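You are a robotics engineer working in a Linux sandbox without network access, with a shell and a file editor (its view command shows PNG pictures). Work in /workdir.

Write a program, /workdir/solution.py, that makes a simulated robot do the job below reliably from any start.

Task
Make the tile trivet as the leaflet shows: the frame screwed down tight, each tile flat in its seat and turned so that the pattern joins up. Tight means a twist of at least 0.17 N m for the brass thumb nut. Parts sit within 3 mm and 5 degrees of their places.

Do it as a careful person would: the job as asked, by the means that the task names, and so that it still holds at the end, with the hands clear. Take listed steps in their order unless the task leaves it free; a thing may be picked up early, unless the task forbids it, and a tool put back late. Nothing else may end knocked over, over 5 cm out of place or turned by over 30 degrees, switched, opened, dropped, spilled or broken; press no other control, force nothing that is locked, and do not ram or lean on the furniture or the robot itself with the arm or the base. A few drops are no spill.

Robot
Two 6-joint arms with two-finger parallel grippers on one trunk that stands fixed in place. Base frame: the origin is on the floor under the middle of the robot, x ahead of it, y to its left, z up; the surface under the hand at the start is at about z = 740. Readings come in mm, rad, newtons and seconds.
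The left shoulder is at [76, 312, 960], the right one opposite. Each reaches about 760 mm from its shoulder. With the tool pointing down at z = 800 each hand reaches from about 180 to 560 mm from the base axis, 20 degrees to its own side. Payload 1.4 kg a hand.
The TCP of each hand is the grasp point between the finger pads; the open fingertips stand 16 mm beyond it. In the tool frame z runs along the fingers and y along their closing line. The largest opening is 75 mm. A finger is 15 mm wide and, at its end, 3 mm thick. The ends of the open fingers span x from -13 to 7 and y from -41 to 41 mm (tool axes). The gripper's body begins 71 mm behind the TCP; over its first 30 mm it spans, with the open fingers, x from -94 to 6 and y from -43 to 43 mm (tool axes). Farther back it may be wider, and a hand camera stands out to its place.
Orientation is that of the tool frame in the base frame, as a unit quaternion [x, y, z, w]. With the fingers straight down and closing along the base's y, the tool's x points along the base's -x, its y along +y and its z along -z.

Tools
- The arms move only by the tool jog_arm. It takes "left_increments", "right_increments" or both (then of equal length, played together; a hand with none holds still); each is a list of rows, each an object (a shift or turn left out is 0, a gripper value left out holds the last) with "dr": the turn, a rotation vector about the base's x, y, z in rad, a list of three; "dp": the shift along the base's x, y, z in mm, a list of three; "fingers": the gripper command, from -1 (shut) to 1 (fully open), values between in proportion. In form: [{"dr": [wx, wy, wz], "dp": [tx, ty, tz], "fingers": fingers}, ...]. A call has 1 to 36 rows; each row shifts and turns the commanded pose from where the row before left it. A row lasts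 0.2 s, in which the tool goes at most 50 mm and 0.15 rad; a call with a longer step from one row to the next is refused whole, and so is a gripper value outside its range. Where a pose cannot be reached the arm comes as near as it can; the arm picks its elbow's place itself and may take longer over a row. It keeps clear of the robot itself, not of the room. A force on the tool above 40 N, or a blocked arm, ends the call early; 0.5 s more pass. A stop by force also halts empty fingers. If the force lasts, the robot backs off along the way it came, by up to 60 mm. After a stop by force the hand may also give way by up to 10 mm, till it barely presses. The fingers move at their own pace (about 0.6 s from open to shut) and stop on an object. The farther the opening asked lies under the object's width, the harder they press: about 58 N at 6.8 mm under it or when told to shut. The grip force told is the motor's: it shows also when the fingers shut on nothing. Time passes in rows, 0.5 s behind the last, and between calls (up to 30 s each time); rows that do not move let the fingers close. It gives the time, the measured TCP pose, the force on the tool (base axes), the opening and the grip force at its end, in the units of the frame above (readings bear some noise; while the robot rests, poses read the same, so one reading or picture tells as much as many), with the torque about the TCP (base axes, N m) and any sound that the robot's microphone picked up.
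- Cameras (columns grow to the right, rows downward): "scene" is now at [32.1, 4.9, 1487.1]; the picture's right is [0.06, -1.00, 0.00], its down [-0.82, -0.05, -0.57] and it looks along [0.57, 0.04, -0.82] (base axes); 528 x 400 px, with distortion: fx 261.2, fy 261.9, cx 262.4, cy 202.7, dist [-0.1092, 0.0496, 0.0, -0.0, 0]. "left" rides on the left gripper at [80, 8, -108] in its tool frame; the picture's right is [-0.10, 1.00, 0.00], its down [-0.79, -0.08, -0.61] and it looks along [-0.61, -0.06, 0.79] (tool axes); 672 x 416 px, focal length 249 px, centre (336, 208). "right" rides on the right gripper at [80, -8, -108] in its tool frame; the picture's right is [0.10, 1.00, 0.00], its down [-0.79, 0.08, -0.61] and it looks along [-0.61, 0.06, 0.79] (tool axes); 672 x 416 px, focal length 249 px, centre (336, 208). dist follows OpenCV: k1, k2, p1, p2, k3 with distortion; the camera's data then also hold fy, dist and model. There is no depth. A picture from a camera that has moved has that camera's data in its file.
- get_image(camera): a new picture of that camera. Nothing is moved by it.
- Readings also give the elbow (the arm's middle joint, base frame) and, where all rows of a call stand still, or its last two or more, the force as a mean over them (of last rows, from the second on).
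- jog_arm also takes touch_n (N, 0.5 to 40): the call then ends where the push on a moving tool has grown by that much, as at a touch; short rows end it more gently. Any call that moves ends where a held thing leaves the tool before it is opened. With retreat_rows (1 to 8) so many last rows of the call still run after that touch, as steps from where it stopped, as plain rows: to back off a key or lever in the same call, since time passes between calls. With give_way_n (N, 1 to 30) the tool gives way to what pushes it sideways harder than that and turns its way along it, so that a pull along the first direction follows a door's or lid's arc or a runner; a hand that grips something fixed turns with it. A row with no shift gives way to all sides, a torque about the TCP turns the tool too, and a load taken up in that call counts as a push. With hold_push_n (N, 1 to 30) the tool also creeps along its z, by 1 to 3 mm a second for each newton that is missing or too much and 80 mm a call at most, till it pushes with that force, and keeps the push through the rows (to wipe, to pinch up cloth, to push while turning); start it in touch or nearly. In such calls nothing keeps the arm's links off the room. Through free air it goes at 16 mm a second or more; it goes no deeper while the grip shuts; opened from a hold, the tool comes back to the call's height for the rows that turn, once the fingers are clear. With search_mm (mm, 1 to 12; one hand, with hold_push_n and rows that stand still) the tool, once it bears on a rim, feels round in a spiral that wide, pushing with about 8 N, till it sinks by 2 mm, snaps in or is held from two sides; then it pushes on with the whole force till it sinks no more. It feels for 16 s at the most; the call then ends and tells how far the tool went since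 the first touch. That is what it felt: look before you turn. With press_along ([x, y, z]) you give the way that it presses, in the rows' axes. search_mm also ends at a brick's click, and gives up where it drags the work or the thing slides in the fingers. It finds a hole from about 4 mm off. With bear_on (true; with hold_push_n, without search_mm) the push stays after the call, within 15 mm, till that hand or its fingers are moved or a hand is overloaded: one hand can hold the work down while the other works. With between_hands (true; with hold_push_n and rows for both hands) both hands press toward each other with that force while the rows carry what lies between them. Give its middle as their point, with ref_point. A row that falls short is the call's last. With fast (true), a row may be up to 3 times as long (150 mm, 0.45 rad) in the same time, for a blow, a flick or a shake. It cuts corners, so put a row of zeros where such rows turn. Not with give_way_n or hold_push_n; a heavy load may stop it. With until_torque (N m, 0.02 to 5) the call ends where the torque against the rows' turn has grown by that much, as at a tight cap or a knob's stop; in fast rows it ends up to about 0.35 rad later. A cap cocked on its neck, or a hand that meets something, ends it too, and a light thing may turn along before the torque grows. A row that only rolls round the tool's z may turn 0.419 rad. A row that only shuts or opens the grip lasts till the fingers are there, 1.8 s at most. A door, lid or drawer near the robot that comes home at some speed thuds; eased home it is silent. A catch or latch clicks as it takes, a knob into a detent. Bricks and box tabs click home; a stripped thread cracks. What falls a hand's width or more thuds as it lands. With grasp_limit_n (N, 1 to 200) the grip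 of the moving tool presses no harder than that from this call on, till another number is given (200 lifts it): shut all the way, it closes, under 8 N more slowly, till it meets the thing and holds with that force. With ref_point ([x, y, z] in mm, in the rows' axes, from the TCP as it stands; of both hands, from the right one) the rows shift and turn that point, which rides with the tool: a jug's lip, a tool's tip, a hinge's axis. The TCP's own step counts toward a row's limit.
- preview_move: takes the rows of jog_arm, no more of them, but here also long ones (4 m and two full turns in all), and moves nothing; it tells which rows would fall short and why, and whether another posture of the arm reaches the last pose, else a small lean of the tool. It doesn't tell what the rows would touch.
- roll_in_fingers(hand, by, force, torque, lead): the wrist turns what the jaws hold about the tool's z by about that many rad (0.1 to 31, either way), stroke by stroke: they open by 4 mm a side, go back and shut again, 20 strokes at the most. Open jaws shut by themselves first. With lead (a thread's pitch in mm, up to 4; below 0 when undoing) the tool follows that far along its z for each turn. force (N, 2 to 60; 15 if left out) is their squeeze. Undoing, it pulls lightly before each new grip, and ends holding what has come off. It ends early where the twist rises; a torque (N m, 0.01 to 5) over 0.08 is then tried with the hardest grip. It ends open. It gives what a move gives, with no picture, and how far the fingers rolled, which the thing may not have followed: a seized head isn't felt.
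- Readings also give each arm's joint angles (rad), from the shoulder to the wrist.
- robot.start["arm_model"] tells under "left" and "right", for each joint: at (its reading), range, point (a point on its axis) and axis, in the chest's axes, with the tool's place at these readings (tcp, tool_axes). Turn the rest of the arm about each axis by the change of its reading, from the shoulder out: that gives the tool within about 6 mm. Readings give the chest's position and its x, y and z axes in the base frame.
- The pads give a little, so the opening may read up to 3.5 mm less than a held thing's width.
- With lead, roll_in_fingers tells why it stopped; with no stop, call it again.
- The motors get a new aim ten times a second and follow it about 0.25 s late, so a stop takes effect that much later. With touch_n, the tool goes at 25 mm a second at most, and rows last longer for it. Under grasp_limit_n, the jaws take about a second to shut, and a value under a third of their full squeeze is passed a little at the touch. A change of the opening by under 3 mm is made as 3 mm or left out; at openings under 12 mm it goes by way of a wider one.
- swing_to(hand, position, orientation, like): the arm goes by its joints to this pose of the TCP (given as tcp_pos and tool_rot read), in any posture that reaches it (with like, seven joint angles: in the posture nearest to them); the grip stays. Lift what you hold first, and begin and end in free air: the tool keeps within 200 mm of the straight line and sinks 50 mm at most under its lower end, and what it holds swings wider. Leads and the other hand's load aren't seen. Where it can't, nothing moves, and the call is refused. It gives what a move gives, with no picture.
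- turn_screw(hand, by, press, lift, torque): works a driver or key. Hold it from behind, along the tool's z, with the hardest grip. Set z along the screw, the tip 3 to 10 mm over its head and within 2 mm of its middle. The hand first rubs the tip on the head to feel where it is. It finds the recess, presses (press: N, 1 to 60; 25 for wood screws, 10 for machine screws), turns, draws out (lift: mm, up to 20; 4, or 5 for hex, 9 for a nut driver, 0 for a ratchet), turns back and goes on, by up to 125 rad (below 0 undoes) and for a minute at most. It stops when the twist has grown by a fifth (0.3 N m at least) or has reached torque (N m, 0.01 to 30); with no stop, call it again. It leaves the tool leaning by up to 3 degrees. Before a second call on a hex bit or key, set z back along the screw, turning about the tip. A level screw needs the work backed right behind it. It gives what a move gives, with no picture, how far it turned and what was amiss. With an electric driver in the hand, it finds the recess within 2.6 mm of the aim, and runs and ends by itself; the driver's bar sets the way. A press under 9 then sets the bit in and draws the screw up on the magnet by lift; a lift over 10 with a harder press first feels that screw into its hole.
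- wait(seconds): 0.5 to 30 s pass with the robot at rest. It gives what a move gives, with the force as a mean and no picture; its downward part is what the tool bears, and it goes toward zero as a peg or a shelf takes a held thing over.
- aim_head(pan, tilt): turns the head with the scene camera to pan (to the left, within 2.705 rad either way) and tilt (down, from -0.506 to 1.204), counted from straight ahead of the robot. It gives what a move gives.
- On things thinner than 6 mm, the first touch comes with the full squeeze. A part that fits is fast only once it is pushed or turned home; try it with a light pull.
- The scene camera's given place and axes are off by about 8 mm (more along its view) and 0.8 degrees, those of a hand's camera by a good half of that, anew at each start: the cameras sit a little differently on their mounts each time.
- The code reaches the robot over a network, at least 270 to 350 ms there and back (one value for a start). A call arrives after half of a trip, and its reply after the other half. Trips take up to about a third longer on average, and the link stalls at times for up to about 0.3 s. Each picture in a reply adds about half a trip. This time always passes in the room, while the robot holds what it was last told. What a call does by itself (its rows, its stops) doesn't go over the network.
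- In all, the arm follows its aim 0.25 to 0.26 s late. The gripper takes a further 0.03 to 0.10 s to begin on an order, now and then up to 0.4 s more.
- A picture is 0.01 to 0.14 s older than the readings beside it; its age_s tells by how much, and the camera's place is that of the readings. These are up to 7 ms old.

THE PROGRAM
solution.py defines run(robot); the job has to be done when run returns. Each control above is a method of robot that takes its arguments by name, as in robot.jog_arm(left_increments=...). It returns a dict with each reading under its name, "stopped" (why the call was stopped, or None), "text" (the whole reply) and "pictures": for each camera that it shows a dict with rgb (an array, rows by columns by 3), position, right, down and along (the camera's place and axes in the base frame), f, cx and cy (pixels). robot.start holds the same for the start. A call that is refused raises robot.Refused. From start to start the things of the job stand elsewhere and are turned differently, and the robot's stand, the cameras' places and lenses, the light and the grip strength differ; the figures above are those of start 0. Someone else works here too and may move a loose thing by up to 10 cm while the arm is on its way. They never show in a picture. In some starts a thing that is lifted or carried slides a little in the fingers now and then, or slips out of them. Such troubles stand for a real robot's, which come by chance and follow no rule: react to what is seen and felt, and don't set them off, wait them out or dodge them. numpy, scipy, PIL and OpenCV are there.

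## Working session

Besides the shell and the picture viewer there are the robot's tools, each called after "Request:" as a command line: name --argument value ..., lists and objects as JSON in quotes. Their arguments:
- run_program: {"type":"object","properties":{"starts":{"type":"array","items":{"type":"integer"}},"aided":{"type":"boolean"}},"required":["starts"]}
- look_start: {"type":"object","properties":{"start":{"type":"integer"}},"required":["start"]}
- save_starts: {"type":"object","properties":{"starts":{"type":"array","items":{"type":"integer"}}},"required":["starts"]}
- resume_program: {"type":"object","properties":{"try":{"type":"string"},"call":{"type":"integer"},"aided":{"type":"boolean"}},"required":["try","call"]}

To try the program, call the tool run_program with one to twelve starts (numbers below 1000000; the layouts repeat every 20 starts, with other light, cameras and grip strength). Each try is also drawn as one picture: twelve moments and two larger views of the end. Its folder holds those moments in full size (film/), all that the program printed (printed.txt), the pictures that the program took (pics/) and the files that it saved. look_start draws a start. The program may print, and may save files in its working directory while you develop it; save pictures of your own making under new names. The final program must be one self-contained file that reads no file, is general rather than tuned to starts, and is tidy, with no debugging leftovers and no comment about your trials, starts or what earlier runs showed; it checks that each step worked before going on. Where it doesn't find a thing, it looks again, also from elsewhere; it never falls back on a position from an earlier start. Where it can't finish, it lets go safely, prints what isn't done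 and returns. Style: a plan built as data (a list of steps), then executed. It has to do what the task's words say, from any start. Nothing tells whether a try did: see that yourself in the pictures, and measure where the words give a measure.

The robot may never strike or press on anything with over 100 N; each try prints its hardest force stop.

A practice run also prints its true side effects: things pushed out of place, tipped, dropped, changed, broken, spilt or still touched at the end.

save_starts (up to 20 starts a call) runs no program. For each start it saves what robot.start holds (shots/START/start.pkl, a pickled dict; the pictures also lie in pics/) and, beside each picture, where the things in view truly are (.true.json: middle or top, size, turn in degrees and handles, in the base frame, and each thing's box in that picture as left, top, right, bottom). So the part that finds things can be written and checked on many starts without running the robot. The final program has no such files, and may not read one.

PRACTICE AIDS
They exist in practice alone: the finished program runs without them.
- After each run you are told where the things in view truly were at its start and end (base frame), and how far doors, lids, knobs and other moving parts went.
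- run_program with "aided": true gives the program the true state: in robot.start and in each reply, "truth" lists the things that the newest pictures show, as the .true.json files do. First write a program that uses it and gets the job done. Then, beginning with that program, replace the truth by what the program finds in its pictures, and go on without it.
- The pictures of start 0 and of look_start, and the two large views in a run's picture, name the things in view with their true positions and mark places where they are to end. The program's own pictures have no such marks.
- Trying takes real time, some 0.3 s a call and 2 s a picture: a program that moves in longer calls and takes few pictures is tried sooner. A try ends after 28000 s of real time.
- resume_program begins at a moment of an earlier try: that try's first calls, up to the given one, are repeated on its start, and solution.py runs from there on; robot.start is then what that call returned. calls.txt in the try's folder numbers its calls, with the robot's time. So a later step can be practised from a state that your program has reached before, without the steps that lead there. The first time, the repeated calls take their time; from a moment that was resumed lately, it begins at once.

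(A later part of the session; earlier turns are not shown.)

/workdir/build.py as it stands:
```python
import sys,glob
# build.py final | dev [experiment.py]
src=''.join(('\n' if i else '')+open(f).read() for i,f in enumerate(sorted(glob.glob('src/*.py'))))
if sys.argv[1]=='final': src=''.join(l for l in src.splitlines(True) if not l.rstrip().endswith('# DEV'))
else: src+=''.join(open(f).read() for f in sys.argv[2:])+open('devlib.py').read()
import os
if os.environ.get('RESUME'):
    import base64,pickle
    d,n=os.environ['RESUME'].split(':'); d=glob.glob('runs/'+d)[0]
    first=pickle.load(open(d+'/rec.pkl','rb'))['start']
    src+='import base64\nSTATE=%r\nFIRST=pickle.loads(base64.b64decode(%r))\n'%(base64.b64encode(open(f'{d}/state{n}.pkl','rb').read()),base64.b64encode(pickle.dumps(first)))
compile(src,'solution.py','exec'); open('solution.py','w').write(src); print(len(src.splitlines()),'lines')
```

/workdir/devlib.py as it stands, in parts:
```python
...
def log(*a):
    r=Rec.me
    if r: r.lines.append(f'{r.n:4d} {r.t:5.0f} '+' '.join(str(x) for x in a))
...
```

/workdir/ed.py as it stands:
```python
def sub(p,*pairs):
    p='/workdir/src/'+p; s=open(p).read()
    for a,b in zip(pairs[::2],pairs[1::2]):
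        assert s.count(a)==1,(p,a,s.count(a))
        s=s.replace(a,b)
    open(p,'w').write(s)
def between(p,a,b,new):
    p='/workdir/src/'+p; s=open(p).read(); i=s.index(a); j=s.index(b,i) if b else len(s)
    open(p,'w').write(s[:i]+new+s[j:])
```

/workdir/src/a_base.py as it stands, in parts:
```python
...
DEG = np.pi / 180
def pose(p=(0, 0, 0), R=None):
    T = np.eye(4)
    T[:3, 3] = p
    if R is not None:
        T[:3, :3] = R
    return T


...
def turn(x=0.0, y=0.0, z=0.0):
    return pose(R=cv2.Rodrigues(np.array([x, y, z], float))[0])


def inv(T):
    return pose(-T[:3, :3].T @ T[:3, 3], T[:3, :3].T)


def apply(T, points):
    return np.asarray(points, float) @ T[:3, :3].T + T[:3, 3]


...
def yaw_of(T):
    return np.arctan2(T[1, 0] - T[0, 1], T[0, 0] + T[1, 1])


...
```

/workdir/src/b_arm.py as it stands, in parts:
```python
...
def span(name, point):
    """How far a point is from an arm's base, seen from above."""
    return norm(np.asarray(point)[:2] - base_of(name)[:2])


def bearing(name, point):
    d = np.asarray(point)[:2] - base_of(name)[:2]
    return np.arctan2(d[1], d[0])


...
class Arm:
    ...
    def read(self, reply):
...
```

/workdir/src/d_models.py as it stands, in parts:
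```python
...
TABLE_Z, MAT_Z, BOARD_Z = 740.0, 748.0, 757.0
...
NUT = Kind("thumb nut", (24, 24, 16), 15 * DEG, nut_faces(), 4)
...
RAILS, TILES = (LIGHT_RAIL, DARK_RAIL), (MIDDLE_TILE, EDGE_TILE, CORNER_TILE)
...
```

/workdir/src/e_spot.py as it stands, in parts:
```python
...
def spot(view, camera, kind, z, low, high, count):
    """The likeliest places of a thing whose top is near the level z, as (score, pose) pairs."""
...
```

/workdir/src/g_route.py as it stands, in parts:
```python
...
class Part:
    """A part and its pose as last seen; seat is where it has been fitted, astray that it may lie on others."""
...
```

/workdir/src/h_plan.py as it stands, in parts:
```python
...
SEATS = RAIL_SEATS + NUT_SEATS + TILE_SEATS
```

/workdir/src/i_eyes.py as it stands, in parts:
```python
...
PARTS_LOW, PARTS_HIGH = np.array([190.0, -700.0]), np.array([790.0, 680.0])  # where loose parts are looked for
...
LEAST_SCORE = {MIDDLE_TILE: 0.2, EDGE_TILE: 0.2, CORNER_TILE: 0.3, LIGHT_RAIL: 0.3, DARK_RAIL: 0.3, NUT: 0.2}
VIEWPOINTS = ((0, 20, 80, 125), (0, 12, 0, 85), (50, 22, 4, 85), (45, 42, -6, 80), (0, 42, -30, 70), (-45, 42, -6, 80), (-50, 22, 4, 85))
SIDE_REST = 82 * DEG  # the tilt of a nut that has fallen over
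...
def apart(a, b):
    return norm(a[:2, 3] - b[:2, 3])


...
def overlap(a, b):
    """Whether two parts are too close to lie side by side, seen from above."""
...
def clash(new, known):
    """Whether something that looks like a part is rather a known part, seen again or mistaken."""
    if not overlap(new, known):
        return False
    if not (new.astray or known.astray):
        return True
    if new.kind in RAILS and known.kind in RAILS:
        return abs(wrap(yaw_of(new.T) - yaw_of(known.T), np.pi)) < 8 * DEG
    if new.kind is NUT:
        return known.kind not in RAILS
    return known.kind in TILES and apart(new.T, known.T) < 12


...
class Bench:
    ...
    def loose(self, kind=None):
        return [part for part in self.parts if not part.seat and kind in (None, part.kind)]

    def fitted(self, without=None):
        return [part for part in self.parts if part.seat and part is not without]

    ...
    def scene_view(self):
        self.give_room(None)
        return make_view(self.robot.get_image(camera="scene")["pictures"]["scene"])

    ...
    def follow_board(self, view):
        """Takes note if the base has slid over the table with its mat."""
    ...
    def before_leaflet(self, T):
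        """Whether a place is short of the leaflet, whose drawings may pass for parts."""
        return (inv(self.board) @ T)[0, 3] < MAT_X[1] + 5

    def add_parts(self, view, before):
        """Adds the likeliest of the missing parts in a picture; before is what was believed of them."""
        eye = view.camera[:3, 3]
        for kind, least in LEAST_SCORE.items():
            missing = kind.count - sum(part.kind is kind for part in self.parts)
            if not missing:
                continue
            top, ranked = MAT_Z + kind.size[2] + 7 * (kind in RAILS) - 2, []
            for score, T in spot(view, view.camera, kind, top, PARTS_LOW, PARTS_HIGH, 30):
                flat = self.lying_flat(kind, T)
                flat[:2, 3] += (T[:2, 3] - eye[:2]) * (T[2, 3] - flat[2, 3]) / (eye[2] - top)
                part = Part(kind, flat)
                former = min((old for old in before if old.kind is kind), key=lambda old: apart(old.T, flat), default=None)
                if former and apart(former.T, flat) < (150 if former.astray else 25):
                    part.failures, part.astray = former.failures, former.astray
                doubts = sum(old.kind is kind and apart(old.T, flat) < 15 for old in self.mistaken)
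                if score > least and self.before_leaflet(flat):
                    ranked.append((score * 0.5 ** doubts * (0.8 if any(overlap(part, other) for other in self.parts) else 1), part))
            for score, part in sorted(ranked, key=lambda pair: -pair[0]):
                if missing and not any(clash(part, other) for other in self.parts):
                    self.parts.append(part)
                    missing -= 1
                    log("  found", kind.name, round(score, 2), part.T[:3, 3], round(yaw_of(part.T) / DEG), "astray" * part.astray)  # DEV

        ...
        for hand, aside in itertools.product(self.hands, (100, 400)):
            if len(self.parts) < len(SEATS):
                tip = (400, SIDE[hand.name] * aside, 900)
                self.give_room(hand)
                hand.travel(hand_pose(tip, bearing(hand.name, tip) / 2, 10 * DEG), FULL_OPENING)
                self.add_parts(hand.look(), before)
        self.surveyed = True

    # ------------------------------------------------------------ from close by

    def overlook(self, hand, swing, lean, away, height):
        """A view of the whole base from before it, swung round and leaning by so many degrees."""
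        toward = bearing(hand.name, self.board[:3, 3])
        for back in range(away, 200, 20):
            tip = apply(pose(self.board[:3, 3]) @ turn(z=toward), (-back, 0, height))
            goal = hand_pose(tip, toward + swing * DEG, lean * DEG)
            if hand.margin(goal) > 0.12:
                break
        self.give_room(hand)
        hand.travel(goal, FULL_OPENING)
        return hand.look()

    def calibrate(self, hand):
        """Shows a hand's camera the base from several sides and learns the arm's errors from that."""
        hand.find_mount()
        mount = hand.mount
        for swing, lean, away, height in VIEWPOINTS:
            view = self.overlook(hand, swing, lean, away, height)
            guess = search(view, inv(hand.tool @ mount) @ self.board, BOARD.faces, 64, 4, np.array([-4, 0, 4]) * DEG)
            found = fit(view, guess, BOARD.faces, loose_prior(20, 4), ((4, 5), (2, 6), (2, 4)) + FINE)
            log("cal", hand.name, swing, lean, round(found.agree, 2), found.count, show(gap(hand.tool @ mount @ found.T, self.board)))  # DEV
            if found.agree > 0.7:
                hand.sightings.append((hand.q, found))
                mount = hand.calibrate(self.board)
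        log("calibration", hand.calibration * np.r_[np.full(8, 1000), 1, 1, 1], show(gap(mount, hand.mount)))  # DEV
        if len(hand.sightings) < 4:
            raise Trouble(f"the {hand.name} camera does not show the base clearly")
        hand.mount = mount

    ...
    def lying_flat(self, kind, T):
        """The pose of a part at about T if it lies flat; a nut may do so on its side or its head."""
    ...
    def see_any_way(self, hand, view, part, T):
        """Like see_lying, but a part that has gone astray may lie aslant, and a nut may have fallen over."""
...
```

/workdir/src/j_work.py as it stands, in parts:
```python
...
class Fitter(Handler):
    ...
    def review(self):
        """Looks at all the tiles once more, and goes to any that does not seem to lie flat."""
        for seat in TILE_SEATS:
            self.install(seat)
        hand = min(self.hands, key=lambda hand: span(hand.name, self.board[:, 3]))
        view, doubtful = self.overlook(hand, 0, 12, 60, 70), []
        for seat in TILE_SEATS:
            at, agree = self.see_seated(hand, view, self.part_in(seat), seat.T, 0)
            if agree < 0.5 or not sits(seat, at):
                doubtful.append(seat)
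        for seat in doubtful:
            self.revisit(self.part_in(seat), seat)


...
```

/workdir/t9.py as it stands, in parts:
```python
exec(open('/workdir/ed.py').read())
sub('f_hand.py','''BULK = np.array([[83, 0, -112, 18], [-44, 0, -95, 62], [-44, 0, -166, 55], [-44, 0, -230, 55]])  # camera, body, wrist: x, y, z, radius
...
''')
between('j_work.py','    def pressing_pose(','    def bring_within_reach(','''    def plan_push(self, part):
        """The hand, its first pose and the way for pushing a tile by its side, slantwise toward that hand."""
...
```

```bash
cd /workdir && for s in 4 11 14 17 0 1 5 19; do echo "== $s"; grep -n "DROPPED\|TROUBLE\|STOPPED" runs/025_start$s/log.txt | cut -c1-200 | head -14; done; grep -h "found thumb" runs/0*/log.txt | awk '{print $6}' | sort -n | uniq -c | tr '\n' ';'
```

```text
== 4
209: 275   485 TROUBLE put on the far left nut : the thumb nut does not go in 
244: 307   558 TROUBLE put on the far left nut : the far left nut is not in its seat 
415: 587  1125 STOPPED stopped in row 4 (left hand): the torque grew by the amount asked; the commanded pose is now the measured one
523: 765  1536 STOPPED stopped in row 7 (right hand): the torque grew by the amount asked; the commanded pose is now the measured one
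603: 865  1683 TROUBLE put on the near left nut : the thumb nut does not go in 
652: 931  1850 STOPPED stopped in row 22 (left hand): the torque grew by the amount asked; the commanded pose is now the measured one
656: 941  1876 STOPPED stopped in row 29 (left hand): the torque grew by the amount asked; the commanded pose is now the measured one
676: 978  1988 STOPPED stopped in row 28 (left hand): the torque grew by the amount asked; the commanded pose is now the measured one
680: 987  2014 STOPPED stopped in row 28 (left hand): the torque grew by the amount asked; the commanded pose is now the measured one
684: 996  2036 STOPPED stopped in row 16 (left hand): the torque grew by the amount asked; the commanded pose is now the measured one
691:1011  2064 STOPPED stopped in row 9 (left hand): the torque grew by the amount asked; the commanded pose is now the measured one
748:1107  2298 STOPPED stopped in row 24 (right hand): the torque grew by the amount asked; the commanded pose is now the measured one
752:1115  2321 STOPPED stopped in row 23 (right hand): the torque grew by the amount asked; the commanded pose is now the measured one
768:1144  2410 STOPPED stopped in row 22 (right hand): the held thing left the tool; the commanded pose is now the measured one
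== 11
332: 479   893 STOPPED stopped in row 5 (right hand): the held thing left the tool; the commanded pose is now the measured one
333: 479   893 TROUBLE put on the far right nut : the right arm was stopped in row 5 (right hand): the held thing left the tool; the commanded pose is now the measured one 
334: 482   897 DROPPED thumb nut [338.5 -65.  828.8]
457: 666  1299 STOPPED stopped in row 3 (right hand): the torque grew by the amount asked; the commanded pose is now the measured one
531: 778  1496 TROUBLE put on the near left nut : the thumb nut does not go in 
556: 809  1560 STOPPED stopped in row 12 (right hand): the held thing left the tool; the commanded pose is now the measured one
557: 809  1560 TROUBLE put on the near left nut : the right arm was stopped in row 12 (right hand): the held thing left the tool; the commanded pose is now the measured one 
558: 812  1564 DROPPED thumb nut [ 688.6 -256.2  829.4]
574: 819  1592 TROUBLE put on the near left nut : no hand can take the thumb nut 
590: 831  1628 TROUBLE put on the near left nut : no hand can take the thumb nut 
607: 843  1660 TROUBLE put on the near left nut : the thumb nut has been moved 
622: 854  1691 TROUBLE put on the near left nut : no hand can take the thumb nut 
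== 14
72:  86   169 STOPPED stopped in row 4 (right hand): the held thing left the tool; the commanded pose is now the measured one
73:  86   169 TROUBLE put on the near rail : the right arm was stopped in row 4 (right hand): the held thing left the tool; the commanded pose is now the measured one 
74:  89   173 DROPPED light rail [ 494.6 -237.1  827.3]
97: 100   206 STOPPED stopped in row 6 (right hand): the held thing left the tool; the commanded pose is now the measured one
98: 100   206 TROUBLE put on the near rail : the right arm was stopped in row 6 (right hand): the held thing left the tool; the commanded pose is now the measured one 
99: 103   210 DROPPED light rail [ 487.1 -237.4  787.2]
253: 278   491 TROUBLE put on the right rail : the dark rail does not go in 
531: 676  1250 STOPPED stopped in row 5 (left hand): the torque grew by the amount asked; the commanded pose is now the measured one
535: 684  1263 STOPPED stopped in row 3 (left hand): the torque grew by the amount asked; the commanded pose is now the measured one
539: 692  1276 STOPPED stopped in row 4 (left hand): the torque grew by the amount asked; the commanded pose is now the measured one
543: 702  1293 STOPPED stopped in row 4 (left hand): the torque grew by the amount asked; the commanded pose is now the measured one
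607: 818  1460 TROUBLE tighten the far left nut : the base is not where it was 
742:1042  1942 STOPPED stopped in row 3 (right hand): the torque grew by the amount asked; the commanded pose is now the measured one
784:1109  2086 STOPPED stopped in row 26 (left hand): the torque grew by the amount asked; the commanded pose is now the measured one
== 17
50:  51   120 TROUBLE fetch what lies behind the base : the corner tile is not where it was 
75:  67   173 TROUBLE fetch what lies behind the base : the corner tile has been moved 
198: 226   459 TROUBLE put on the left rail : the dark rail has been moved 
266: 294   586 TROUBLE put on the left rail : the dark rail does not go in 
333: 364   721 TROUBLE put on the left rail : the dark rail does not go in 
446: 485   922 TROUBLE put on the right rail : the dark rail does not go in 
530: 573  1073 TROUBLE put on the right rail : the dark rail does not go in 
715: 826  1597 STOPPED stopped in row 3 (left hand): the torque grew by the amount asked; the commanded pose is now the measured one
719: 836  1613 STOPPED stopped in row 5 (left hand): the torque grew by the amount asked; the commanded pose is now the measured one
728: 857  1645 STOPPED stopped in row 4 (left hand): the torque grew by the amount asked; the commanded pose is now the measured one
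796: 953  1799 TROUBLE put on the far right nut : the thumb nut does not go in 
876:1038  1942 TROUBLE put on the far right nut : the thumb nut does not go in 
921:1083  2032 TROUBLE put on the far right nut : the far right nut is not in its seat 
980:1144  2147 TROUBLE put on the far right nut : the thumb nut does not go in 
== 0
324: 451   852 STOPPED stopped in row 7 (left hand): the torque grew by the amount asked; the commanded pose is now the measured one
467: 687  1316 STOPPED stopped in row 3 (right hand): the torque grew by the amount asked; the commanded pose is now the measured one
500: 742  1419 STOPPED stopped in row 26 (left hand): the torque grew by the amount asked; the commanded pose is now the measured one
618: 943  1958 STOPPED stopped in row 25 (right hand): the torque grew by the amount asked; the commanded pose is now the measured one
== 1
47:  51   118 TROUBLE fetch what lies behind the base : the fingers missed the edge tile 
386: 547  1005 STOPPED stopped in row 8 (left hand): the torque grew by the amount asked; the commanded pose is now the measured one
393: 561  1027 STOPPED stopped in row 3 (left hand): the torque grew by the amount asked; the commanded pose is now the measured one
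399: 575  1048 STOPPED stopped in row 3 (left hand): the torque grew by the amount asked; the commanded pose is now the measured one
403: 582  1059 STOPPED stopped in row 4 (left hand): the torque grew by the amount asked; the commanded pose is now the measured one
424: 625  1132 TROUBLE put on the far right nut : the fingers missed the thumb nut 
550: 816  1531 STOPPED stopped in row 11 (right hand): the torque grew by the amount asked; the commanded pose is now the measured one
596: 892  1678 STOPPED stopped in row 22 (left hand): the torque grew by the amount asked; the commanded pose is now the measured one
600: 900  1698 STOPPED stopped in row 22 (left hand): the torque grew by the amount asked; the commanded pose is now the measured one
608: 914  1740 STOPPED stopped in row 26 (left hand): the torque grew by the amount asked; the commanded pose is now the measured one
616: 931  1788 STOPPED stopped in row 29 (left hand): the torque grew by the amount asked; the commanded pose is now the measured one
620: 938  1810 STOPPED stopped in row 29 (left hand): the torque grew by the amount asked; the commanded pose is now the measured one
624: 945  1830 STOPPED stopped in row 22 (left hand): the torque grew by the amount asked; the commanded pose is now the measured one
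632: 960  1873 STOPPED stopped in row 27 (left hand): the torque grew by the amount asked; the commanded pose is now the measured one
== 5
322: 489   912 STOPPED stopped in row 4 (left hand): the torque grew by the amount asked; the commanded pose is now the measured one
380: 606  1074 TROUBLE tighten the far left nut : the far left nut does not come tight 
385: 620  1098 STOPPED stopped in row 5 (left hand): the torque grew by the amount asked; the commanded pose is now the measured one
409: 664  1158 TROUBLE tighten the far left nut : the base is not where it was 
532: 859  1588 STOPPED stopped in row 11 (right hand): the torque grew by the amount asked; the commanded pose is now the measured one
536: 867  1602 STOPPED stopped in row 3 (right hand): the torque grew by the amount asked; the commanded pose is now the measured one
598: 972  1858 STOPPED stopped in row 22 (left hand): the torque grew by the amount asked; the commanded pose is now the measured one
602: 981  1882 STOPPED stopped in row 27 (left hand): the torque grew by the amount asked; the commanded pose is now the measured one
610: 997  1923 STOPPED stopped in row 4 (left hand): the torque grew by the amount asked; the commanded pose is now the measured one
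614:1005  1941 STOPPED stopped in row 27 (left hand): the torque grew by the amount asked; the commanded pose is now the measured one
618:1013  1958 STOPPED stopped in row 6 (left hand): the torque grew by the amount asked; the commanded pose is now the measured one
685:1101  2096 TROUBLE put on the near right nut : the thumb nut does not go in 
736:1163  2222 STOPPED stopped in row 22 (right hand): the torque grew by the amount asked; the commanded pose is now the measured one
740:1171  2243 STOPPED stopped in row 24 (right hand): the torque grew by the amount asked; the commanded pose is now the measured one
== 19
260: 377   767 STOPPED stopped in row 17 (left hand): the torque grew by the amount asked; the commanded pose is now the measured one
336: 476   912 TROUBLE put on the far right nut : the thumb nut does not go in 
387: 530  1016 TROUBLE put on the far right nut : the thumb nut does not go in 
532: 758  1498 STOPPED stopped in row 3 (right hand): the torque grew by the amount asked; the commanded pose is now the measured one
583: 840  1640 STOPPED stopped in row 18 (left hand): the torque grew by the amount asked; the commanded pose is now the measured one
591: 856  1683 STOPPED stopped in row 22 (left hand): the torque grew by the amount asked; the commanded pose is now the measured one
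595: 864  1704 STOPPED stopped in row 20 (left hand): the torque grew by the amount asked; the commanded pose is now the measured one
599: 872  1725 STOPPED stopped in row 24 (left hand): the torque grew by the amount asked; the commanded pose is now the measured one
603: 880  1746 STOPPED stopped in row 21 (left hand): the torque grew by the amount asked; the commanded pose is now the measured one
607: 888  1762 STOPPED stopped in row 3 (left hand): the torque grew by the amount asked; the commanded pose is now the measured one
611: 896  1778 STOPPED stopped in row 19 (left hand): the torque grew by the amount asked; the commanded pose is now the measured one
635: 940  1908 STOPPED stopped in row 14 (left hand): the torque grew by the amount asked; the commanded pose is now the measured one
639: 947  1922 STOPPED stopped in row 3 (left hand): the torque grew by the amount asked; the commanded pose is now the measured one
674:1002  2018 STOPPED stopped in row 21 (right hand): the torque grew by the amount asked; the commanded pose is now the measured one
      1 0.34;      2 0.35;      1 0.39;      1 0.41;      1 0.43;      1 0.45;      2 0.47;      1 0.48;      2 0.49;      5 0.5;      2 0.51;      1 0.52;      2 0.53;      2 0.54;      3 0.55;      3 0.56;     19 0.57;      8 0.58;      4 0.6;     15 0.61;     34 0.62;     13 0.63;      3 0.64;      9 0.65;     12 0.66;      9 0.67;      5 0.68;     32 0.69;     19 0.7;     41 0.71;     49 0.72;     27 0.73;     11 0.74;     19 0.75;      9 0.76;      3 0.77;      2 0.79;
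```

```bash
cd /workdir && cat src/b_arm.py
```

```text
# ---------------------------------------------------------------- arm geometry
# Joints: base yaw, shoulder, elbow, wrist pitch, wrist side, roll.

SIDE = {"left": 1.0, "right": -1.0}
UPPER_ARM, FOREARM, ELBOW_BEND = 264.0, float(np.hypot(245, 60)), float(np.arctan2(60, 245))
WRIST, HAND, TCP_OFFSET, SHOULDER_OFFSET = 74.05, 166.3, 44.0, 20.0
JOINT_LOW = np.array([-2.5, -1.5, 0.40, -1.53, -1.53, -2.05])
JOINT_HIGH = np.array([2.5, 2.05, 3.05, 1.53, 1.53, 2.05])
FINGERS_DOWN = turn(y=np.pi)
TIP = np.array([6.0, 0.0, 16.0])  # the corner of the fingertips that is lowest when the hand leans outward
FULL_OPENING = 75.0


def base_of(name):
    return np.array([60.0, 300.0 * SIDE[name], 960.0])


def forward(name, q):
    fore, lean = q[1] + q[2] - ELBOW_BEND, np.pi - q[1] - q[2] - q[3]
    out = SHOULDER_OFFSET + UPPER_ARM * np.sin(q[1]) + FOREARM * np.sin(fore) + WRIST * np.sin(lean)
    up = UPPER_ARM * np.cos(q[1]) + FOREARM * np.cos(fore) - WRIST * np.cos(lean)
    R = (turn(z=q[0]) @ turn(y=-lean) @ turn(x=q[4]) @ FINGERS_DOWN @ turn(z=q[5]))[:3, :3]
    return pose(base_of(name) + [out * np.cos(q[0]), out * np.sin(q[0]), up] + R @ [TCP_OFFSET, 0, HAND], R)


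def inverse(name, T, least_elbow=ELBOW_BEND):
    """Joint angles for a tool pose; where that is too far away, the arm points at it with the elbow at its least."""
    wrist = T[:3, 3] - T[:3, :3] @ [TCP_OFFSET, 0, HAND] - base_of(name)
    yaw = np.arctan2(wrist[1], wrist[0])
    local = turn(z=-yaw) @ T
    side, lean = np.arcsin(np.clip(local[1, 2], -1, 1)), np.arctan2(local[0, 2], -local[2, 2])
    roll = yaw_of((turn(y=-lean) @ turn(x=side) @ FINGERS_DOWN).T @ pose(R=local[:3, :3]))
    out = np.hypot(wrist[0], wrist[1]) - SHOULDER_OFFSET - WRIST * np.sin(lean)
    up = wrist[2] + WRIST * np.cos(lean)
    bend = np.arccos(np.clip((out ** 2 + up ** 2 - UPPER_ARM ** 2 - FOREARM ** 2) / (2 * UPPER_ARM * FOREARM), -1, 1))
    bend = max(bend, least_elbow - ELBOW_BEND)
    shoulder = np.arctan2(out, up) - np.arctan2(FOREARM * np.sin(bend), UPPER_ARM + FOREARM * np.cos(bend))
    elbow = bend + ELBOW_BEND
    return np.array([yaw, shoulder, elbow, np.pi - lean - shoulder - elbow, side, roll])


def joint_margin(q):
    return float(min((q - JOINT_LOW).min(), (JOINT_HIGH - q).min()))


def jacobian(pose_of, q):
    T = pose_of(q)
    return np.column_stack([gap(pose_of(q + 1e-5 * axis), T) / 1e-5 for axis in np.eye(6)])


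def hand_pose(tip, azimuth, lean):
    """The tool pose with the fingertips' corner at tip, the fingers leaning toward the azimuth."""
    return pose(tip) @ turn(z=azimuth) @ turn(y=-lean) @ FINGERS_DOWN @ pose(-TIP)


def fingertip_pose(point, azimuth, lean, roll):
    """Like hand_pose for the shut fingers, which reach farther when they are rolled by a quarter turn."""
    lowest = np.array([0.5 + 5.5 * np.cos(roll), -1.9 * np.sin(roll), TIP[2]])
    return hand_pose(point, azimuth, lean) @ pose(TIP) @ turn(z=roll) @ pose(-lowest)


def span(name, point):
    """How far a point is from an arm's base, seen from above."""
    return norm(np.asarray(point)[:2] - base_of(name)[:2])


def bearing(name, point):
    d = np.asarray(point)[:2] - base_of(name)[:2]
    return np.arctan2(d[1], d[0])


def gravity_load(q):
    """The weight's moment on shoulder and elbow, as a share of that of the outstretched arm."""
    fore = np.sin(q[1] + q[2] - ELBOW_BEND)
    return np.array([0.55 * np.sin(q[1]) + 0.45 * np.sin(fore), fore])


# ---------------------------------------------------------------- moving a soft arm with friction

FRICTION = np.array([[7, 10, 14, 22, 19, 13], [7, 13, 19, 22, 19, 13]]) * 1e-3  # rad trailed, going up and down
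LOAD_FRICTION = np.outer([28e-3, 36e-3], np.eye(6)[1])  # added at the shoulder under the full weight
RUNNING_FRICTION = np.array([3, 2, 2, 5, 6, 6]) * 1e-3  # added in long moves
BREAKAWAY = np.array([2.2, 1.45, 1.7, 1.6, 1.3, 1.45])  # the least pulse that moves a joint, over its friction
PULSE_GAIN = np.array([0.45, 0.7, 0.9, 0.5, 0.3, 0.38])  # how far it moves for what the pulse has beyond that
SCATTER = np.array([1.5, 3.5, 6.0, 2.5, 1.3, 1.3]) * 1e-3  # how exactly it makes a small step
LONGEST_PULSE = 0.016
STIFFNESS = np.array([80.0, 80.0, 80.0, 10.0, 10.0, 10.0]) * 1e3  # N mm / rad
SLIDING = 0.5  # the pull that it takes to slide a thing, over the press on it
SHOULDER = np.eye(6)[1]
SUBSETS = [np.array(s) for s in itertools.product((False, True), repeat=6) if any(s)]


class Trouble(Exception):
    """A step did not work out; the plan may try it again."""


class Lost(Trouble):
    """A part is not where it was believed to be."""


class Stopped(Trouble):
    """A move ended early."""


class Arm:
    """One arm: its readings, its calibration, and moves that allow for the joints' friction."""

    def __init__(self, robot, name):
        self.robot, self.name = robot, name
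        self.calibration = np.zeros(11)  # joint zeros, sag of shoulder and elbow, shift of the base
        self.boost = np.zeros((2, 6))  # what pulses have lacked lately, going up and down
        self.read(robot.start)
        self.command = self.q.copy()

    def read(self, reply):
        s = SIDE[self.name]
        a = np.array(reply[self.name + "_joint angles"])
        q = np.array([-s * a[0], a[1], a[3], a[4], s * (a[5] - np.pi / 2), -s * a[6]])
        told = pose(reply[self.name + "_tcp_pos"], Rotation.from_quat(reply[self.name + "_tool_rot"]).as_matrix())
        weight = 1 / np.array([0.1, 0.1, 0.1, 1e-3, 1e-3, 1e-3])
        J = jacobian(lambda j: forward(self.name, j), q) * weight[:, None]
        self.q = q + np.linalg.solve(J.T @ J + np.eye(6) / 1e-3 ** 2, J.T @ (gap(told, forward(self.name, q)) * weight))
        self.opening = reply[self.name + "_opening"]
        self.reply = reply

    def true_pose(self, q, calibration=None):
        c = self.calibration if calibration is None else calibration
        return pose(c[8:]) @ forward(self.name, q + self.joint_errors(q, c))

    @staticmethod
    def joint_errors(q, c):
        return c[:6] + np.r_[0, c[6:8] * gravity_load(q), 0, 0, 0]

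    @property
    def tool(self):
        return self.true_pose(self.q)

    def joints_for(self, T):
        q = inverse(self.name, pose(-self.calibration[8:]) @ T, JOINT_LOW[2] + self.calibration[2] + self.calibration[7])
        return q - self.joint_errors(q - self.calibration[:6], self.calibration)

    def margin(self, T):
        """How far (rad) the joints stay from their ends, with the command that holds them there."""
        true_bend = inverse(self.name, pose(-self.calibration[8:]) @ T)[2]
        return min(joint_margin(self.joints_for(T)) - 0.03, true_bend - JOINT_LOW[2])

    def lead(self, q, direction):
        """How far the command has to run ahead of joints that move in these directions."""
        width = FRICTION + LOAD_FRICTION * abs(gravity_load(q)[0])
        return direction * np.where(direction > 0, width[0], width[1])

    def send(self, commands, fingers=None, **options):
        """Plays joint commands as rows; fingers maps the index of a command to an opening."""
        rows, last = [], self.command
        for index, command in enumerate(commands):
            command = np.clip(command, JOINT_LOW, JOINT_HIGH)
            whole = gap(forward(self.name, command), forward(self.name, last))
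            count = int(max(norm(whole[:3]) / 45, norm(whole[3:]) / 0.14)) + 1
            poses = [forward(self.name, q) for q in np.linspace(last, command, count + 1)]
            steps = [gap(b, a) for a, b in zip(poses, poses[1:])]
            new = [{"dp": d[:3].tolist(), "dr": d[3:].tolist()} for d in steps]
            if fingers and index in fingers:
                new[0]["fingers"] = float(np.clip(2 * fingers[index] / FULL_OPENING - 1, -1, 1))
            rows += new
            last = command
        self.command = last
        for first in range(0, len(rows), 36):
            self.read(self.robot.jog_arm(**{self.name + "_increments": rows[first:first + 36]}, **options))
            if self.reply["stopped"]:
                self.command = self.q.copy()
                raise Stopped(f"the {self.name} arm was {self.reply['stopped']}")

    def take_command(self):
        """Sets the commanded pose anew, a little above where the hand is: stops and fixed things shift it."""
        self.command = self.q.copy()
        for lift in (10, 30, 0):
            q = inverse(self.name, shift(z=lift) @ forward(self.name, self.q), JOINT_LOW[2] + 0.05)
            q = np.clip(q, JOINT_LOW + 0.05, JOINT_HIGH - 0.05)
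            T = forward(self.name, q)
            try:
                self.read(self.robot.swing_to(hand=self.name, position=T[:3, 3].tolist(),
                                              orientation=Rotation.from_matrix(T[:3, :3]).as_quat().tolist()))
            except self.robot.Refused:
                continue
            self.command = q
            return

    def leading(self, path, start):
        """Commands that make the joints follow the path from start on."""
        steps = np.diff([start] + list(path), axis=0)
        running = RUNNING_FRICTION * np.clip(np.abs(steps).sum(0) / 0.12, 0, 1)
        directions = np.clip(steps / 1.5e-3, -1, 1)
        return [q + self.lead(q, direction) + running * direction for q, direction in zip(path, directions)]

    def line(self, start, goal, step=40.0, spin=0.13):
        """Joint waypoints along a straight line of the tool, slower toward its end."""
        whole = gap(goal, start)
        count = max(norm(whole[:3]) / step, norm(whole[3:]) / spin, 1e-3)
        ease = [count - left for left in (0.75, 0.2) if left < count]
        marks = (list(np.linspace(0, ease[0], int(np.ceil(ease[0])) + 1)[1:-1]) if ease else []) + ease + [count]
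        return [self.joints_for(blend(start, goal, mark / count)) for mark in marks]

    def follow(self, path, opening=None, opening_at=0):
        """Runs along joint waypoints and leaves the command where it holds the joints still."""
        commands = self.leading(path, self.q)
        self.boost *= 0.8
        self.send(commands + [commands[-1]] * 2 + [path[-1]], None if opening is None else {opening_at: opening})

    def nudge(self, change):
        """A small step of some joints while the others stay stuck: a short pulse that just frees them."""
        start, direction = self.q, np.sign(change)
        if np.abs(change).max() > LONGEST_PULSE:
            return self.follow([start + change])
        ways = np.array([direction > 0, direction < 0])
        pulse = BREAKAWAY * self.lead(start, direction) + 0.85 * change / PULSE_GAIN + direction * (self.boost * ways).sum(0)
        self.send([start + pulse, start + change])
        short = (start + 0.85 * change - self.q) * direction
        self.boost = np.clip(self.boost + ways * np.clip(0.5 * short / PULSE_GAIN, -4e-3, 4e-3), -8e-3, 14e-3)

    def fall(self, part):
        """How something in the hand moves for each mm that the shoulder alone lifts it."""
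        way = gap(self.true_pose(self.q + 1e-4 * SHOULDER) @ part, self.tool @ part)
        return way / way[2]

    def sink(self, depth):
        """Lowers the hand with the shoulder alone: how far is not exact, but the way is."""
        self.follow([self.q + SHOULDER * depth / span(self.name, self.tool[:, 3])])

    def wiggle(self, press, sway, turns=2):
        """Bears down with so many newtons and sways the wrist in a circle, so that a part finds its way."""
        start, out = self.q, span(self.name, self.tool[:, 3])
        down = self.lead(start, SHOULDER) + SHOULDER * press * out / STIFFNESS[1]
        width = self.lead(start, np.ones(6)) * 1.25 + sway / np.array([np.inf, np.inf, np.inf, 240, 170, 250])
        angles = np.arange(8 * turns) * np.pi / 4
        rounds = [start + down + width * [0, 0, 0, np.cos(a), np.sin(a), np.sin(1.5 * a)] for a in angles]
        self.send(rounds + [start + down] * 2 + [start])
        self.send([self.q])

    def scrape(self, tools, press):
        """Runs the fingertips along tool poses, bearing down with so many newtons and pulling along the way."""
        path = [self.joints_for(T) for T in tools]
        commands, ahead = [], np.diff([apply(T, TIP) for T in tools[:1] + tools], axis=0)
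        for q, command, way in zip(path, self.leading(path, self.q), ahead):
            force = press * (SLIDING * way / max(norm(way), 1) - [0, 0, 1])
            commands.append(command + force @ jacobian(lambda j: self.true_pose(j) @ pose(TIP), q)[:3] / STIFFNESS)
        self.send([(self.q + commands[0]) / 2, commands[0]] + commands + [commands[-1], path[-1]])

    def twist(self, axis, start, first, last, **options):
        """Turns a gripped thing about an axis, bearing down a little; the angles count from the start pose."""
        path = [self.joints_for(shift(z=-min(2, 3 * abs(a))) @ swung(axis, a, start)) for a in eased(first, last, 0.125)]
        commands = self.leading(path, self.q)
        self.send(commands + [commands[-1]] * 2, **options)
        return self.reply[self.name + "_wrist_torque"][2]

    def best_step(self, goal, part, weight):
        """The joint step expected to leave the least weighted error of a point that the hand carries."""
        error = weight @ gap(goal @ part, self.tool @ part)
        J = weight @ jacobian(lambda q: self.true_pose(q) @ part, self.q)
        noise = (J ** 2).sum(0) * SCATTER ** 2
        best = (error @ error, np.zeros(6))
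        for used in SUBSETS:
            A = J[:, used]
            step = np.linalg.solve(A.T @ A + np.eye(used.sum()) * 0.03 / 0.03 ** 2, A.T @ error)
            cost = norm(error - A @ step) ** 2 + noise[used].sum()
            if cost < best[0]:
                best = (cost, np.zeros(6))
                best[1][used] = step
        return best[1]

    def miss(self, goal, part, weight):
        return float(np.abs(weight @ gap(goal @ part, self.tool @ part)).max())

    def settle(self, goal, weight, part=pose(TIP), tries=5):
        """Brings the tool to the goal, going by the readings, till the weighted error is under one."""
        for _ in range(tries):
            if self.miss(goal, part, weight) < 1:
                return True
            step = self.best_step(goal, part, weight)
            if not step.any():
                break
            self.nudge(step)
        return self.miss(goal, part, weight) < 1

    def set_fingers(self, opening, rows=3, **options):
        self.send([self.command] * rows, {0: opening}, **options)


def tolerance(frame, mm, degrees):
    """Weights for errors, from what is allowed along and about the axes of a frame."""
    return np.diag(1 / np.r_[mm, np.array(degrees) * DEG]) @ np.kron(np.eye(2), frame[:3, :3].T)
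```

```bash
cd /workdir && for k in "middle tile" "edge tile" "corner tile" "light rail" "dark rail"; do echo $k; grep -h "found $k" runs/02[5-9]*/log.txt runs/03*/log.txt | awk '{printf "%.2f\n", int($6*20)/20}' | sort -n | uniq -c | tr '\n' ';'; echo; done; grep "found thumb nut 0\.[1-4]" runs/0*/log.txt | cut -c1-150; cat hdr.py off.py; cat devlib.py
```

```text
middle tile
      5 0.50;     25 0.55;     58 0.60;      1 0.65;      1 0.70;
edge tile
      3 0.20;     25 0.40;     49 0.45;     44 0.50;     57 0.55;     84 0.60;     35 0.65;     79 0.70;     14 0.75;
corner tile
      2 0.30;      1 0.40;      5 0.45;     67 0.50;     97 0.55;    156 0.60;     67 0.65;     70 0.70;
light rail
     15 0.45;     18 0.50;     30 0.55;     22 0.60;     11 0.65;     22 0.70;
dark rail
      6 0.50;      1 0.55;     37 0.60;     47 0.65;     33 0.70;      5 0.75;
runs/025_start17/log.txt:1092  2050   found thumb nut 0.43 [594.9 -34.8 776. ] 0 astray
runs/025_start19/log.txt: 488   939   found thumb nut 0.49 [332.5 -58.6 748. ] 0 
runs/025_start19/log.txt: 542  1043   found thumb nut 0.49 [332.5 -58.6 748. ] 0 
runs/025_start4/log.txt:  40    84   found thumb nut 0.47 [ 438.8 -492.7  756. ] 0 
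runs/025_start4/log.txt:  40    84   found thumb nut 0.39 [ 618.3 -460.8  756. ] 0 
runs/025_start4/log.txt:  40    84   found thumb nut 0.34 [ 654.2 -410.9  756. ] 0 
runs/025_start4/log.txt: 287   514   found thumb nut 0.45 [ 438.8 -492.7  756. ] 0 
runs/025_start4/log.txt: 287   514   found thumb nut 0.35 [ 656.2 -410.9  756. ] 0 
runs/025_start4/log.txt: 315   575   found thumb nut 0.41 [593.8  -0.7 776. ] 0 astray
runs/025_start4/log.txt: 315   575   found thumb nut 0.35 [ 656.2 -410.9  756. ] 0 
runs/025_start4/log.txt: 877  1711   found thumb nut 0.48 [330.6  60.7 748. ] 0 
runs/025_start4/log.txt: 877  1711   found thumb nut 0.47 [332.6  -3.8 748. ] 0 
import glob as _g
for _f in sorted(_g.glob('/workdir/src/*.py')): exec(compile(open(_f).read(),_f,'exec'))
import pickle,json,sys
np.set_printoptions(precision=2,suppress=True,linewidth=170)
exec(compile(open('/workdir/devlib.py').read(),'/workdir/devlib.py','exec'))
# offline access to a run's pictures
exec(open('/workdir/hdr.py').read())
import glob
class Run:
    def __init__(s,name):
        s.d=d=glob.glob(f'/workdir/runs/{name}')[0]; s.R=R=pickle.load(open(d+'/rec.pkl','rb'))
        files=sorted((f for f in glob.glob(d+'/pics/*.png') if not f.split('/')[-1].startswith('000')),key=lambda f:int(f.split('/')[-1].split('_')[0]))
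        s.calls=[c for c in R['calls'] if isinstance(c[2],dict)]
        ns=[i+1 for i,c in enumerate(s.calls) if c[0]=='get_image']; s.F=dict(zip(ns,files[len(files)-len(ns):])); s.traces=R['traces']
    def view(s,n,t=None):
        c=s.calls[n-1]; p=dict(c[2]['pictures'][c[1]['camera']]); p['rgb']=cv2.imread(s.F[n])[...,::-1]
        v=make_view(p)
        t=t or next((t for t in s.traces if t['n']==n),None)
        if t:
            v.camera=t['camera']; v.clear[BODY_ROW:]=False; fingers=np.zeros(v.clear.shape,np.uint8)
            for points in finger_points(t['opening']):
                cv2.fillConvexPoly(fingers,np.int32(np.rint(cv2.convexHull(np.float32(v.project(apply(inv(t['mount']),points)))))),1)
            v.clear&=cv2.dilate(fingers,np.ones((3,3)))==0
        return v
    def at(s,n): return {t['what']:t for t in s.traces if t['n']==n}

import pickle, time, traceback
np.set_printoptions(precision=1,suppress=True,linewidth=200)
class Rec:
    """dev only: records calls"""
    me=None
    def __init__(s,r): s.r=r; s.start=r.start; s.Refused=r.Refused; s.calls=[]; s.t=0; s.n=0; s.truth=r.start.get('truth'); s.lines=[]; s.traces=[]; s.moves=[]; Rec.me=s
    def __getattr__(s,name):
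        def f(**k):
            try: o=getattr(s.r,name)(**k)
            except s.Refused as e: s.calls.append((name,k,str(e))); log('REFUSED',name,str(e)[:200]); raise
            s.n+=1; s.t=o.get('time_s',s.t)
            if o.get('pictures') and 'truth' in o: s.truth=o['truth']
            if o.get('stopped'): log('STOPPED',o['stopped'])
            c=dict(o)
            if o.get('pictures'): c['pictures']={n:{a:b for a,b in p.items() if a!='rgb'} for n,p in o['pictures'].items()}
            s.calls.append((name,k,c))
            return o
        return f
    def save(s):
        open('log.txt','w').write('\n'.join(s.lines)+'\n')
        st=dict(s.start); st['pictures']={n:{a:b for a,b in p.items() if a!='rgb'} for n,p in st['pictures'].items()}
        pickle.dump(dict(start=st,calls=s.calls,traces=s.traces,moves=s.moves),open('rec.pkl','wb'))
def log(*a):
    r=Rec.me
    if r: r.lines.append(f'{r.n:4d} {r.t:5.0f} '+' '.join(str(x) for x in a))
def show(d):
    d=np.array(d,float); d[3:]/=DEG
    return '['+' '.join(f'{x:.1f}' for x in d[:3])+(' | '+' '.join(f'{x:.1f}' for x in d[3:]) if len(d)>3 else '')+']'
def trace(hand,view,what,f):
    r=Rec.me
    if r: r.traces.append(dict(n=r.n,hand=hand.name,what=what,T=f.T,cov=f.cov,agree=f.agree,px=None if f.points is None else view.project(apply(f.T,f.points)).astype(np.float16),hits=f.hits,q=hand.q,camera=view.camera,mount=hand.mount,opening=hand.opening))
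    if f.agree<.6: log('  weak',what,round(f.agree,2),f.count)
def describe(m):
    if m.hand is None: return 'NONE'
    t=m.grip.tool; side=np.arcsin(t[2,1])/DEG; lean=np.arctan2(-t[2,0],-t[2,2])/DEG
    return f"{m.hand.name} lean{lean:.0f} side{side:.0f} az{yaw_of(m.start@t@FINGERS_DOWN)/DEG:.0f} tip{apply(t,TIP)}"+(' rough' if m.grip.rough else '')+(' final' if m.final else f' to {m.end[:2,3]}')+f" cost{m.cost:.1f}"
_send=Arm.send
def _logged(self,c,*a,**k):
    q0=self.q.copy(); e=self.boost.copy(); _send(self,c,*a,**k)
    if Rec.me: Rec.me.moves.append((Rec.me.n,self.name,q0,np.array(c),self.q.copy(),e))
Arm.send=_logged
_run=run
def run(robot):
    r=Rec(robot); t0=time.process_time()
    try: (globals().get('experiment') or _run)(r)
    except Exception: log(traceback.format_exc()); print(traceback.format_exc()[-700:])
    finally: log('cpu',round(time.process_time()-t0)); r.save(); print('calls',r.n,'time',r.t,'cpu',round(time.process_time()-t0))
KINDS={k.name:k for k in (LIGHT_RAIL,DARK_RAIL,NUT)+TILES}
def checkpoint(job,tag=''):
    r=Rec.me; log('CHECKPOINT',r.n,tag)
    st=dict(board=job.board,scene_camera=job.scene_camera,parts=[(p.kind.name,p.T,p.seat.name if p.seat else None,p.failures,p.astray) for p in job.parts],
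      hands=[dict({k:v for k,v in vars(h).items() if k not in('robot','reply','held','sightings')},held=job.parts.index(h.held) if h.held else None) for h in job.hands])
    pickle.dump(st,open(f'state{r.n}.pkl','wb'))
def restore(job):
    import base64
    st=pickle.loads(base64.b64decode(STATE)); seats={s.name:s for s in SEATS}
    job.board,job.scene_camera=st['board'],st['scene_camera']
    job.parts=[Part(KINDS[k],T,seats.get(s),*f) for k,T,s,*f in st['parts']]; job.surveyed=True
    for h,d in zip(job.hands,st['hands']):
        vars(h).update(d); h.held=None if d['held'] is None else job.parts[d['held']]
def resumed(cls,robot):
    full=dict(FIRST); full.update({k:v for k,v in robot.start.items() if k!='pictures'}); robot.start=full
    for p in full['pictures'].values(): p['rgb']=np.zeros((4,4,3))
    job=cls(robot); restore(job); return job
def truth_near(T):
    r=Rec.me
    if not r or not r.truth or not any('base' not in t['name'] and 'board' not in t['name'] for t in r.truth): return ''
    t=min((t for t in r.truth if 'base' not in t['name'] and 'board' not in t['name']),key=lambda t:norm(np.array(t['centre'])-T[:3,3]+[8,8,0]))
    return f"true {t['name'][:6]} {t['centre']} yaw{t['yaw']} tilt{t['tilt']}"
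```

```bash
cd /workdir && cat > /tmp/p1.py <<'EOF'
exec(open('/workdir/ed.py').read())
between('i_eyes.py','    def add_parts(self, view, before):','    # ------------------------------------------------------------ from close by','''    def add_parts(self, view, before, trusted):
        """Adds the likeliest of the missing parts in a picture; before is what was believed of them."""
        eye = view.camera[:3, 3]
        for kind, least in LEAST_SCORE.items():
            missing = kind.count - sum(part.kind is kind for part in self.parts)
            if not missing:
                continue
            top, ranked = MAT_Z + kind.size[2] + 7 * (kind in RAILS) - 2, []
            for score, T in spot(view, view.camera, kind, top, PARTS_LOW, PARTS_HIGH, 30):
                flat = self.lying_flat(kind, T)
                flat[:2, 3] += (T[:2, 3] - eye[:2]) * (T[2, 3] - flat[2, 3]) / (eye[2] - top)
                part = Part(kind, flat)
                former = min((old for old in before if old.kind is kind), key=lambda old: apart(old.T, flat), default=None)
                if former and apart(former.T, flat) < (150 if former.astray else 25):
                    part.failures, part.astray = former.failures, former.astray
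                score *= 0.5 ** sum(old.kind is kind and apart(old.T, flat) < 15 for old in self.mistaken)
                if score > least and self.before_leaflet(flat):
                    ranked.append((score * (0.8 if any(overlap(part, other) for other in self.parts) else 1), part))
            for score, part in sorted(ranked, key=lambda pair: -pair[0])[:kind.count + 8]:
                if missing and not any(clash(part, other) for other in self.parts) and trusted(score, part):
                    self.parts.append(part)
                    missing -= 1
                    log("  found", kind.name, round(score, 2), part.T[:3, 3], round(yaw_of(part.T) / DEG), "astray" * part.astray)  # DEV

    def search_at(self, point, before):
        """Looks round a point with the nearer hand's camera, and adds the missing parts that it shows clearly."""
        hand = self.nearer_hand(point)
        view = self.overlook(hand, point, 0, 10, 70, 90)
        log("SEARCH", point)  # DEV
        self.add_parts(view, before, lambda score, part: self.see_any_way(hand, view, part, part.T).agree > 0.62)

    def survey(self):
        """Looks over the table for the parts that are not fitted yet.

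        Once a part has been lost, a faint likeness in a new place only counts if the hands find nothing better.
        """
        if self.surveyed:
            return
        view, before = self.scene_view(), self.loose()
        view.camera = self.scene_camera
        self.follow_board(view)
        self.parts = self.fitted()
        lost = [part for part in before if part.astray or any(old.T is part.T for old in self.mistaken)]
        known = [part for part in before if part not in lost]
        self.add_parts(view, before, lambda score, part: not lost or score > SURE_SCORE
                       or any(old.kind is part.kind and apart(old.T, part.T) < 25 for old in known))
        for point in [(*part.T[:2, 3], BOARD_Z) for part in lost] + [self.board[:3, 3]] + LOOKOUTS:
            if len(self.parts) < len(SEATS):
                self.search_at(point, before)
        self.add_parts(view, before, lambda score, part: True)
        self.surveyed = True

''')
sub('i_eyes.py','''    def overlook(self, hand, swing, lean, away, height):
        """A view of the whole base from before it, swung round and leaning by so many degrees."""
        toward = bearing(hand.name, self.board[:3, 3])
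        for back in range(away, 200, 20):
            tip = apply(pose(self.board[:3, 3]) @ turn(z=toward), (-back, 0, height))''','''    def nearer_hand(self, point):
        return min(self.hands, key=lambda hand: span(hand.name, point))

    def overlook(self, hand, point, swing, lean, away, height):
        """A wide view of a point from before it, swung round and leaning by so many degrees."""
        toward = bearing(hand.name, point)
        for back in range(away, 400, 20):
            tip = apply(pose(point) @ turn(z=toward), (-back, 0, height))''',
'view = self.overlook(hand, swing, lean, away, height)','view = self.overlook(hand, self.board[:3, 3], swing, lean, away, height)',
'VIEWPOINTS = ','SURE_SCORE = 0.5\nLOOKOUTS = [(x, y, BOARD_Z) for y in (-450, -200, 50, 300) for x in (380, 600)]\nVIEWPOINTS = ',
'''    if not overlap(new, known):
        return False
''','''    if new.kind is NUT and known.kind in TILES:
        return np.abs(apply(inv(known.T), new.T[:3, 3])[:2]).max() < known.kind.size[0] / 2 + 4
    if not overlap(new, known):
        return False
''')
sub('j_work.py','''        hand = min(self.hands, key=lambda hand: span(hand.name, self.board[:, 3]))
        view, doubtful = self.overlook(hand, 0, 12, 60, 70), []''','''        hand = self.nearer_hand(self.board[:3, 3])
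        view, doubtful = self.overlook(hand, self.board[:3, 3], 0, 12, 60, 70), []''')
EOF
python3 /tmp/p1.py && python3 build.py dev && export OMP_NUM_THREADS=1 OPENBLAS_NUM_THREADS=1 && (python3 mock.py 11 0.15 > /tmp/m11.txt 2>&1 & python3 mock.py 9 0.15 > /tmp/m9.txt 2>&1; wait); tail -n 8 /tmp/m11.txt /tmp/m9.txt
```

```text
2433 lines
==> /tmp/m11.txt <==
Could not put on the near right nut: the thumb nut is not where it was.
Could not put on the near right nut: the thumb nut keeps being somewhere else.
Could not put on the near right nut: the thumb nut is not to be seen in the fingers.
Could not put on the near right nut: the thumb nut has been moved.
Could not put on the near right nut: the thumb nut is not where it was.
Not done: put on the near right nut; tighten the near right nut; lay the middle tile; lay the far tile; lay the left tile; lay the right tile; lay the near tile; lay the far left tile; lay the far right tile; lay the near left tile; lay the near right tile; check that the tiles lie flat.
calls 822 time 1865.2000000002022 cpu 204
11 seated 7 tight 3

==> /tmp/m9.txt <==
Could not put on the near right nut: the thumb nut is not where it was.
Could not put on the near right nut: the thumb nut is not where it was.
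Could not put on the near right nut: the thumb nut is not where it was.
Could not put on the near right nut: the thumb nut is not where it was.
Could not put on the near right nut: the thumb nut is not where it was.
Not done: put on the near right nut; tighten the near right nut; lay the middle tile; lay the far tile; lay the left tile; lay the right tile; lay the near tile; lay the far left tile; lay the far right tile; lay the near left tile; lay the near right tile; check that the tiles lie flat.
calls 858 time 1935.4000000002138 cpu 213
9 seated 7 tight 3
```

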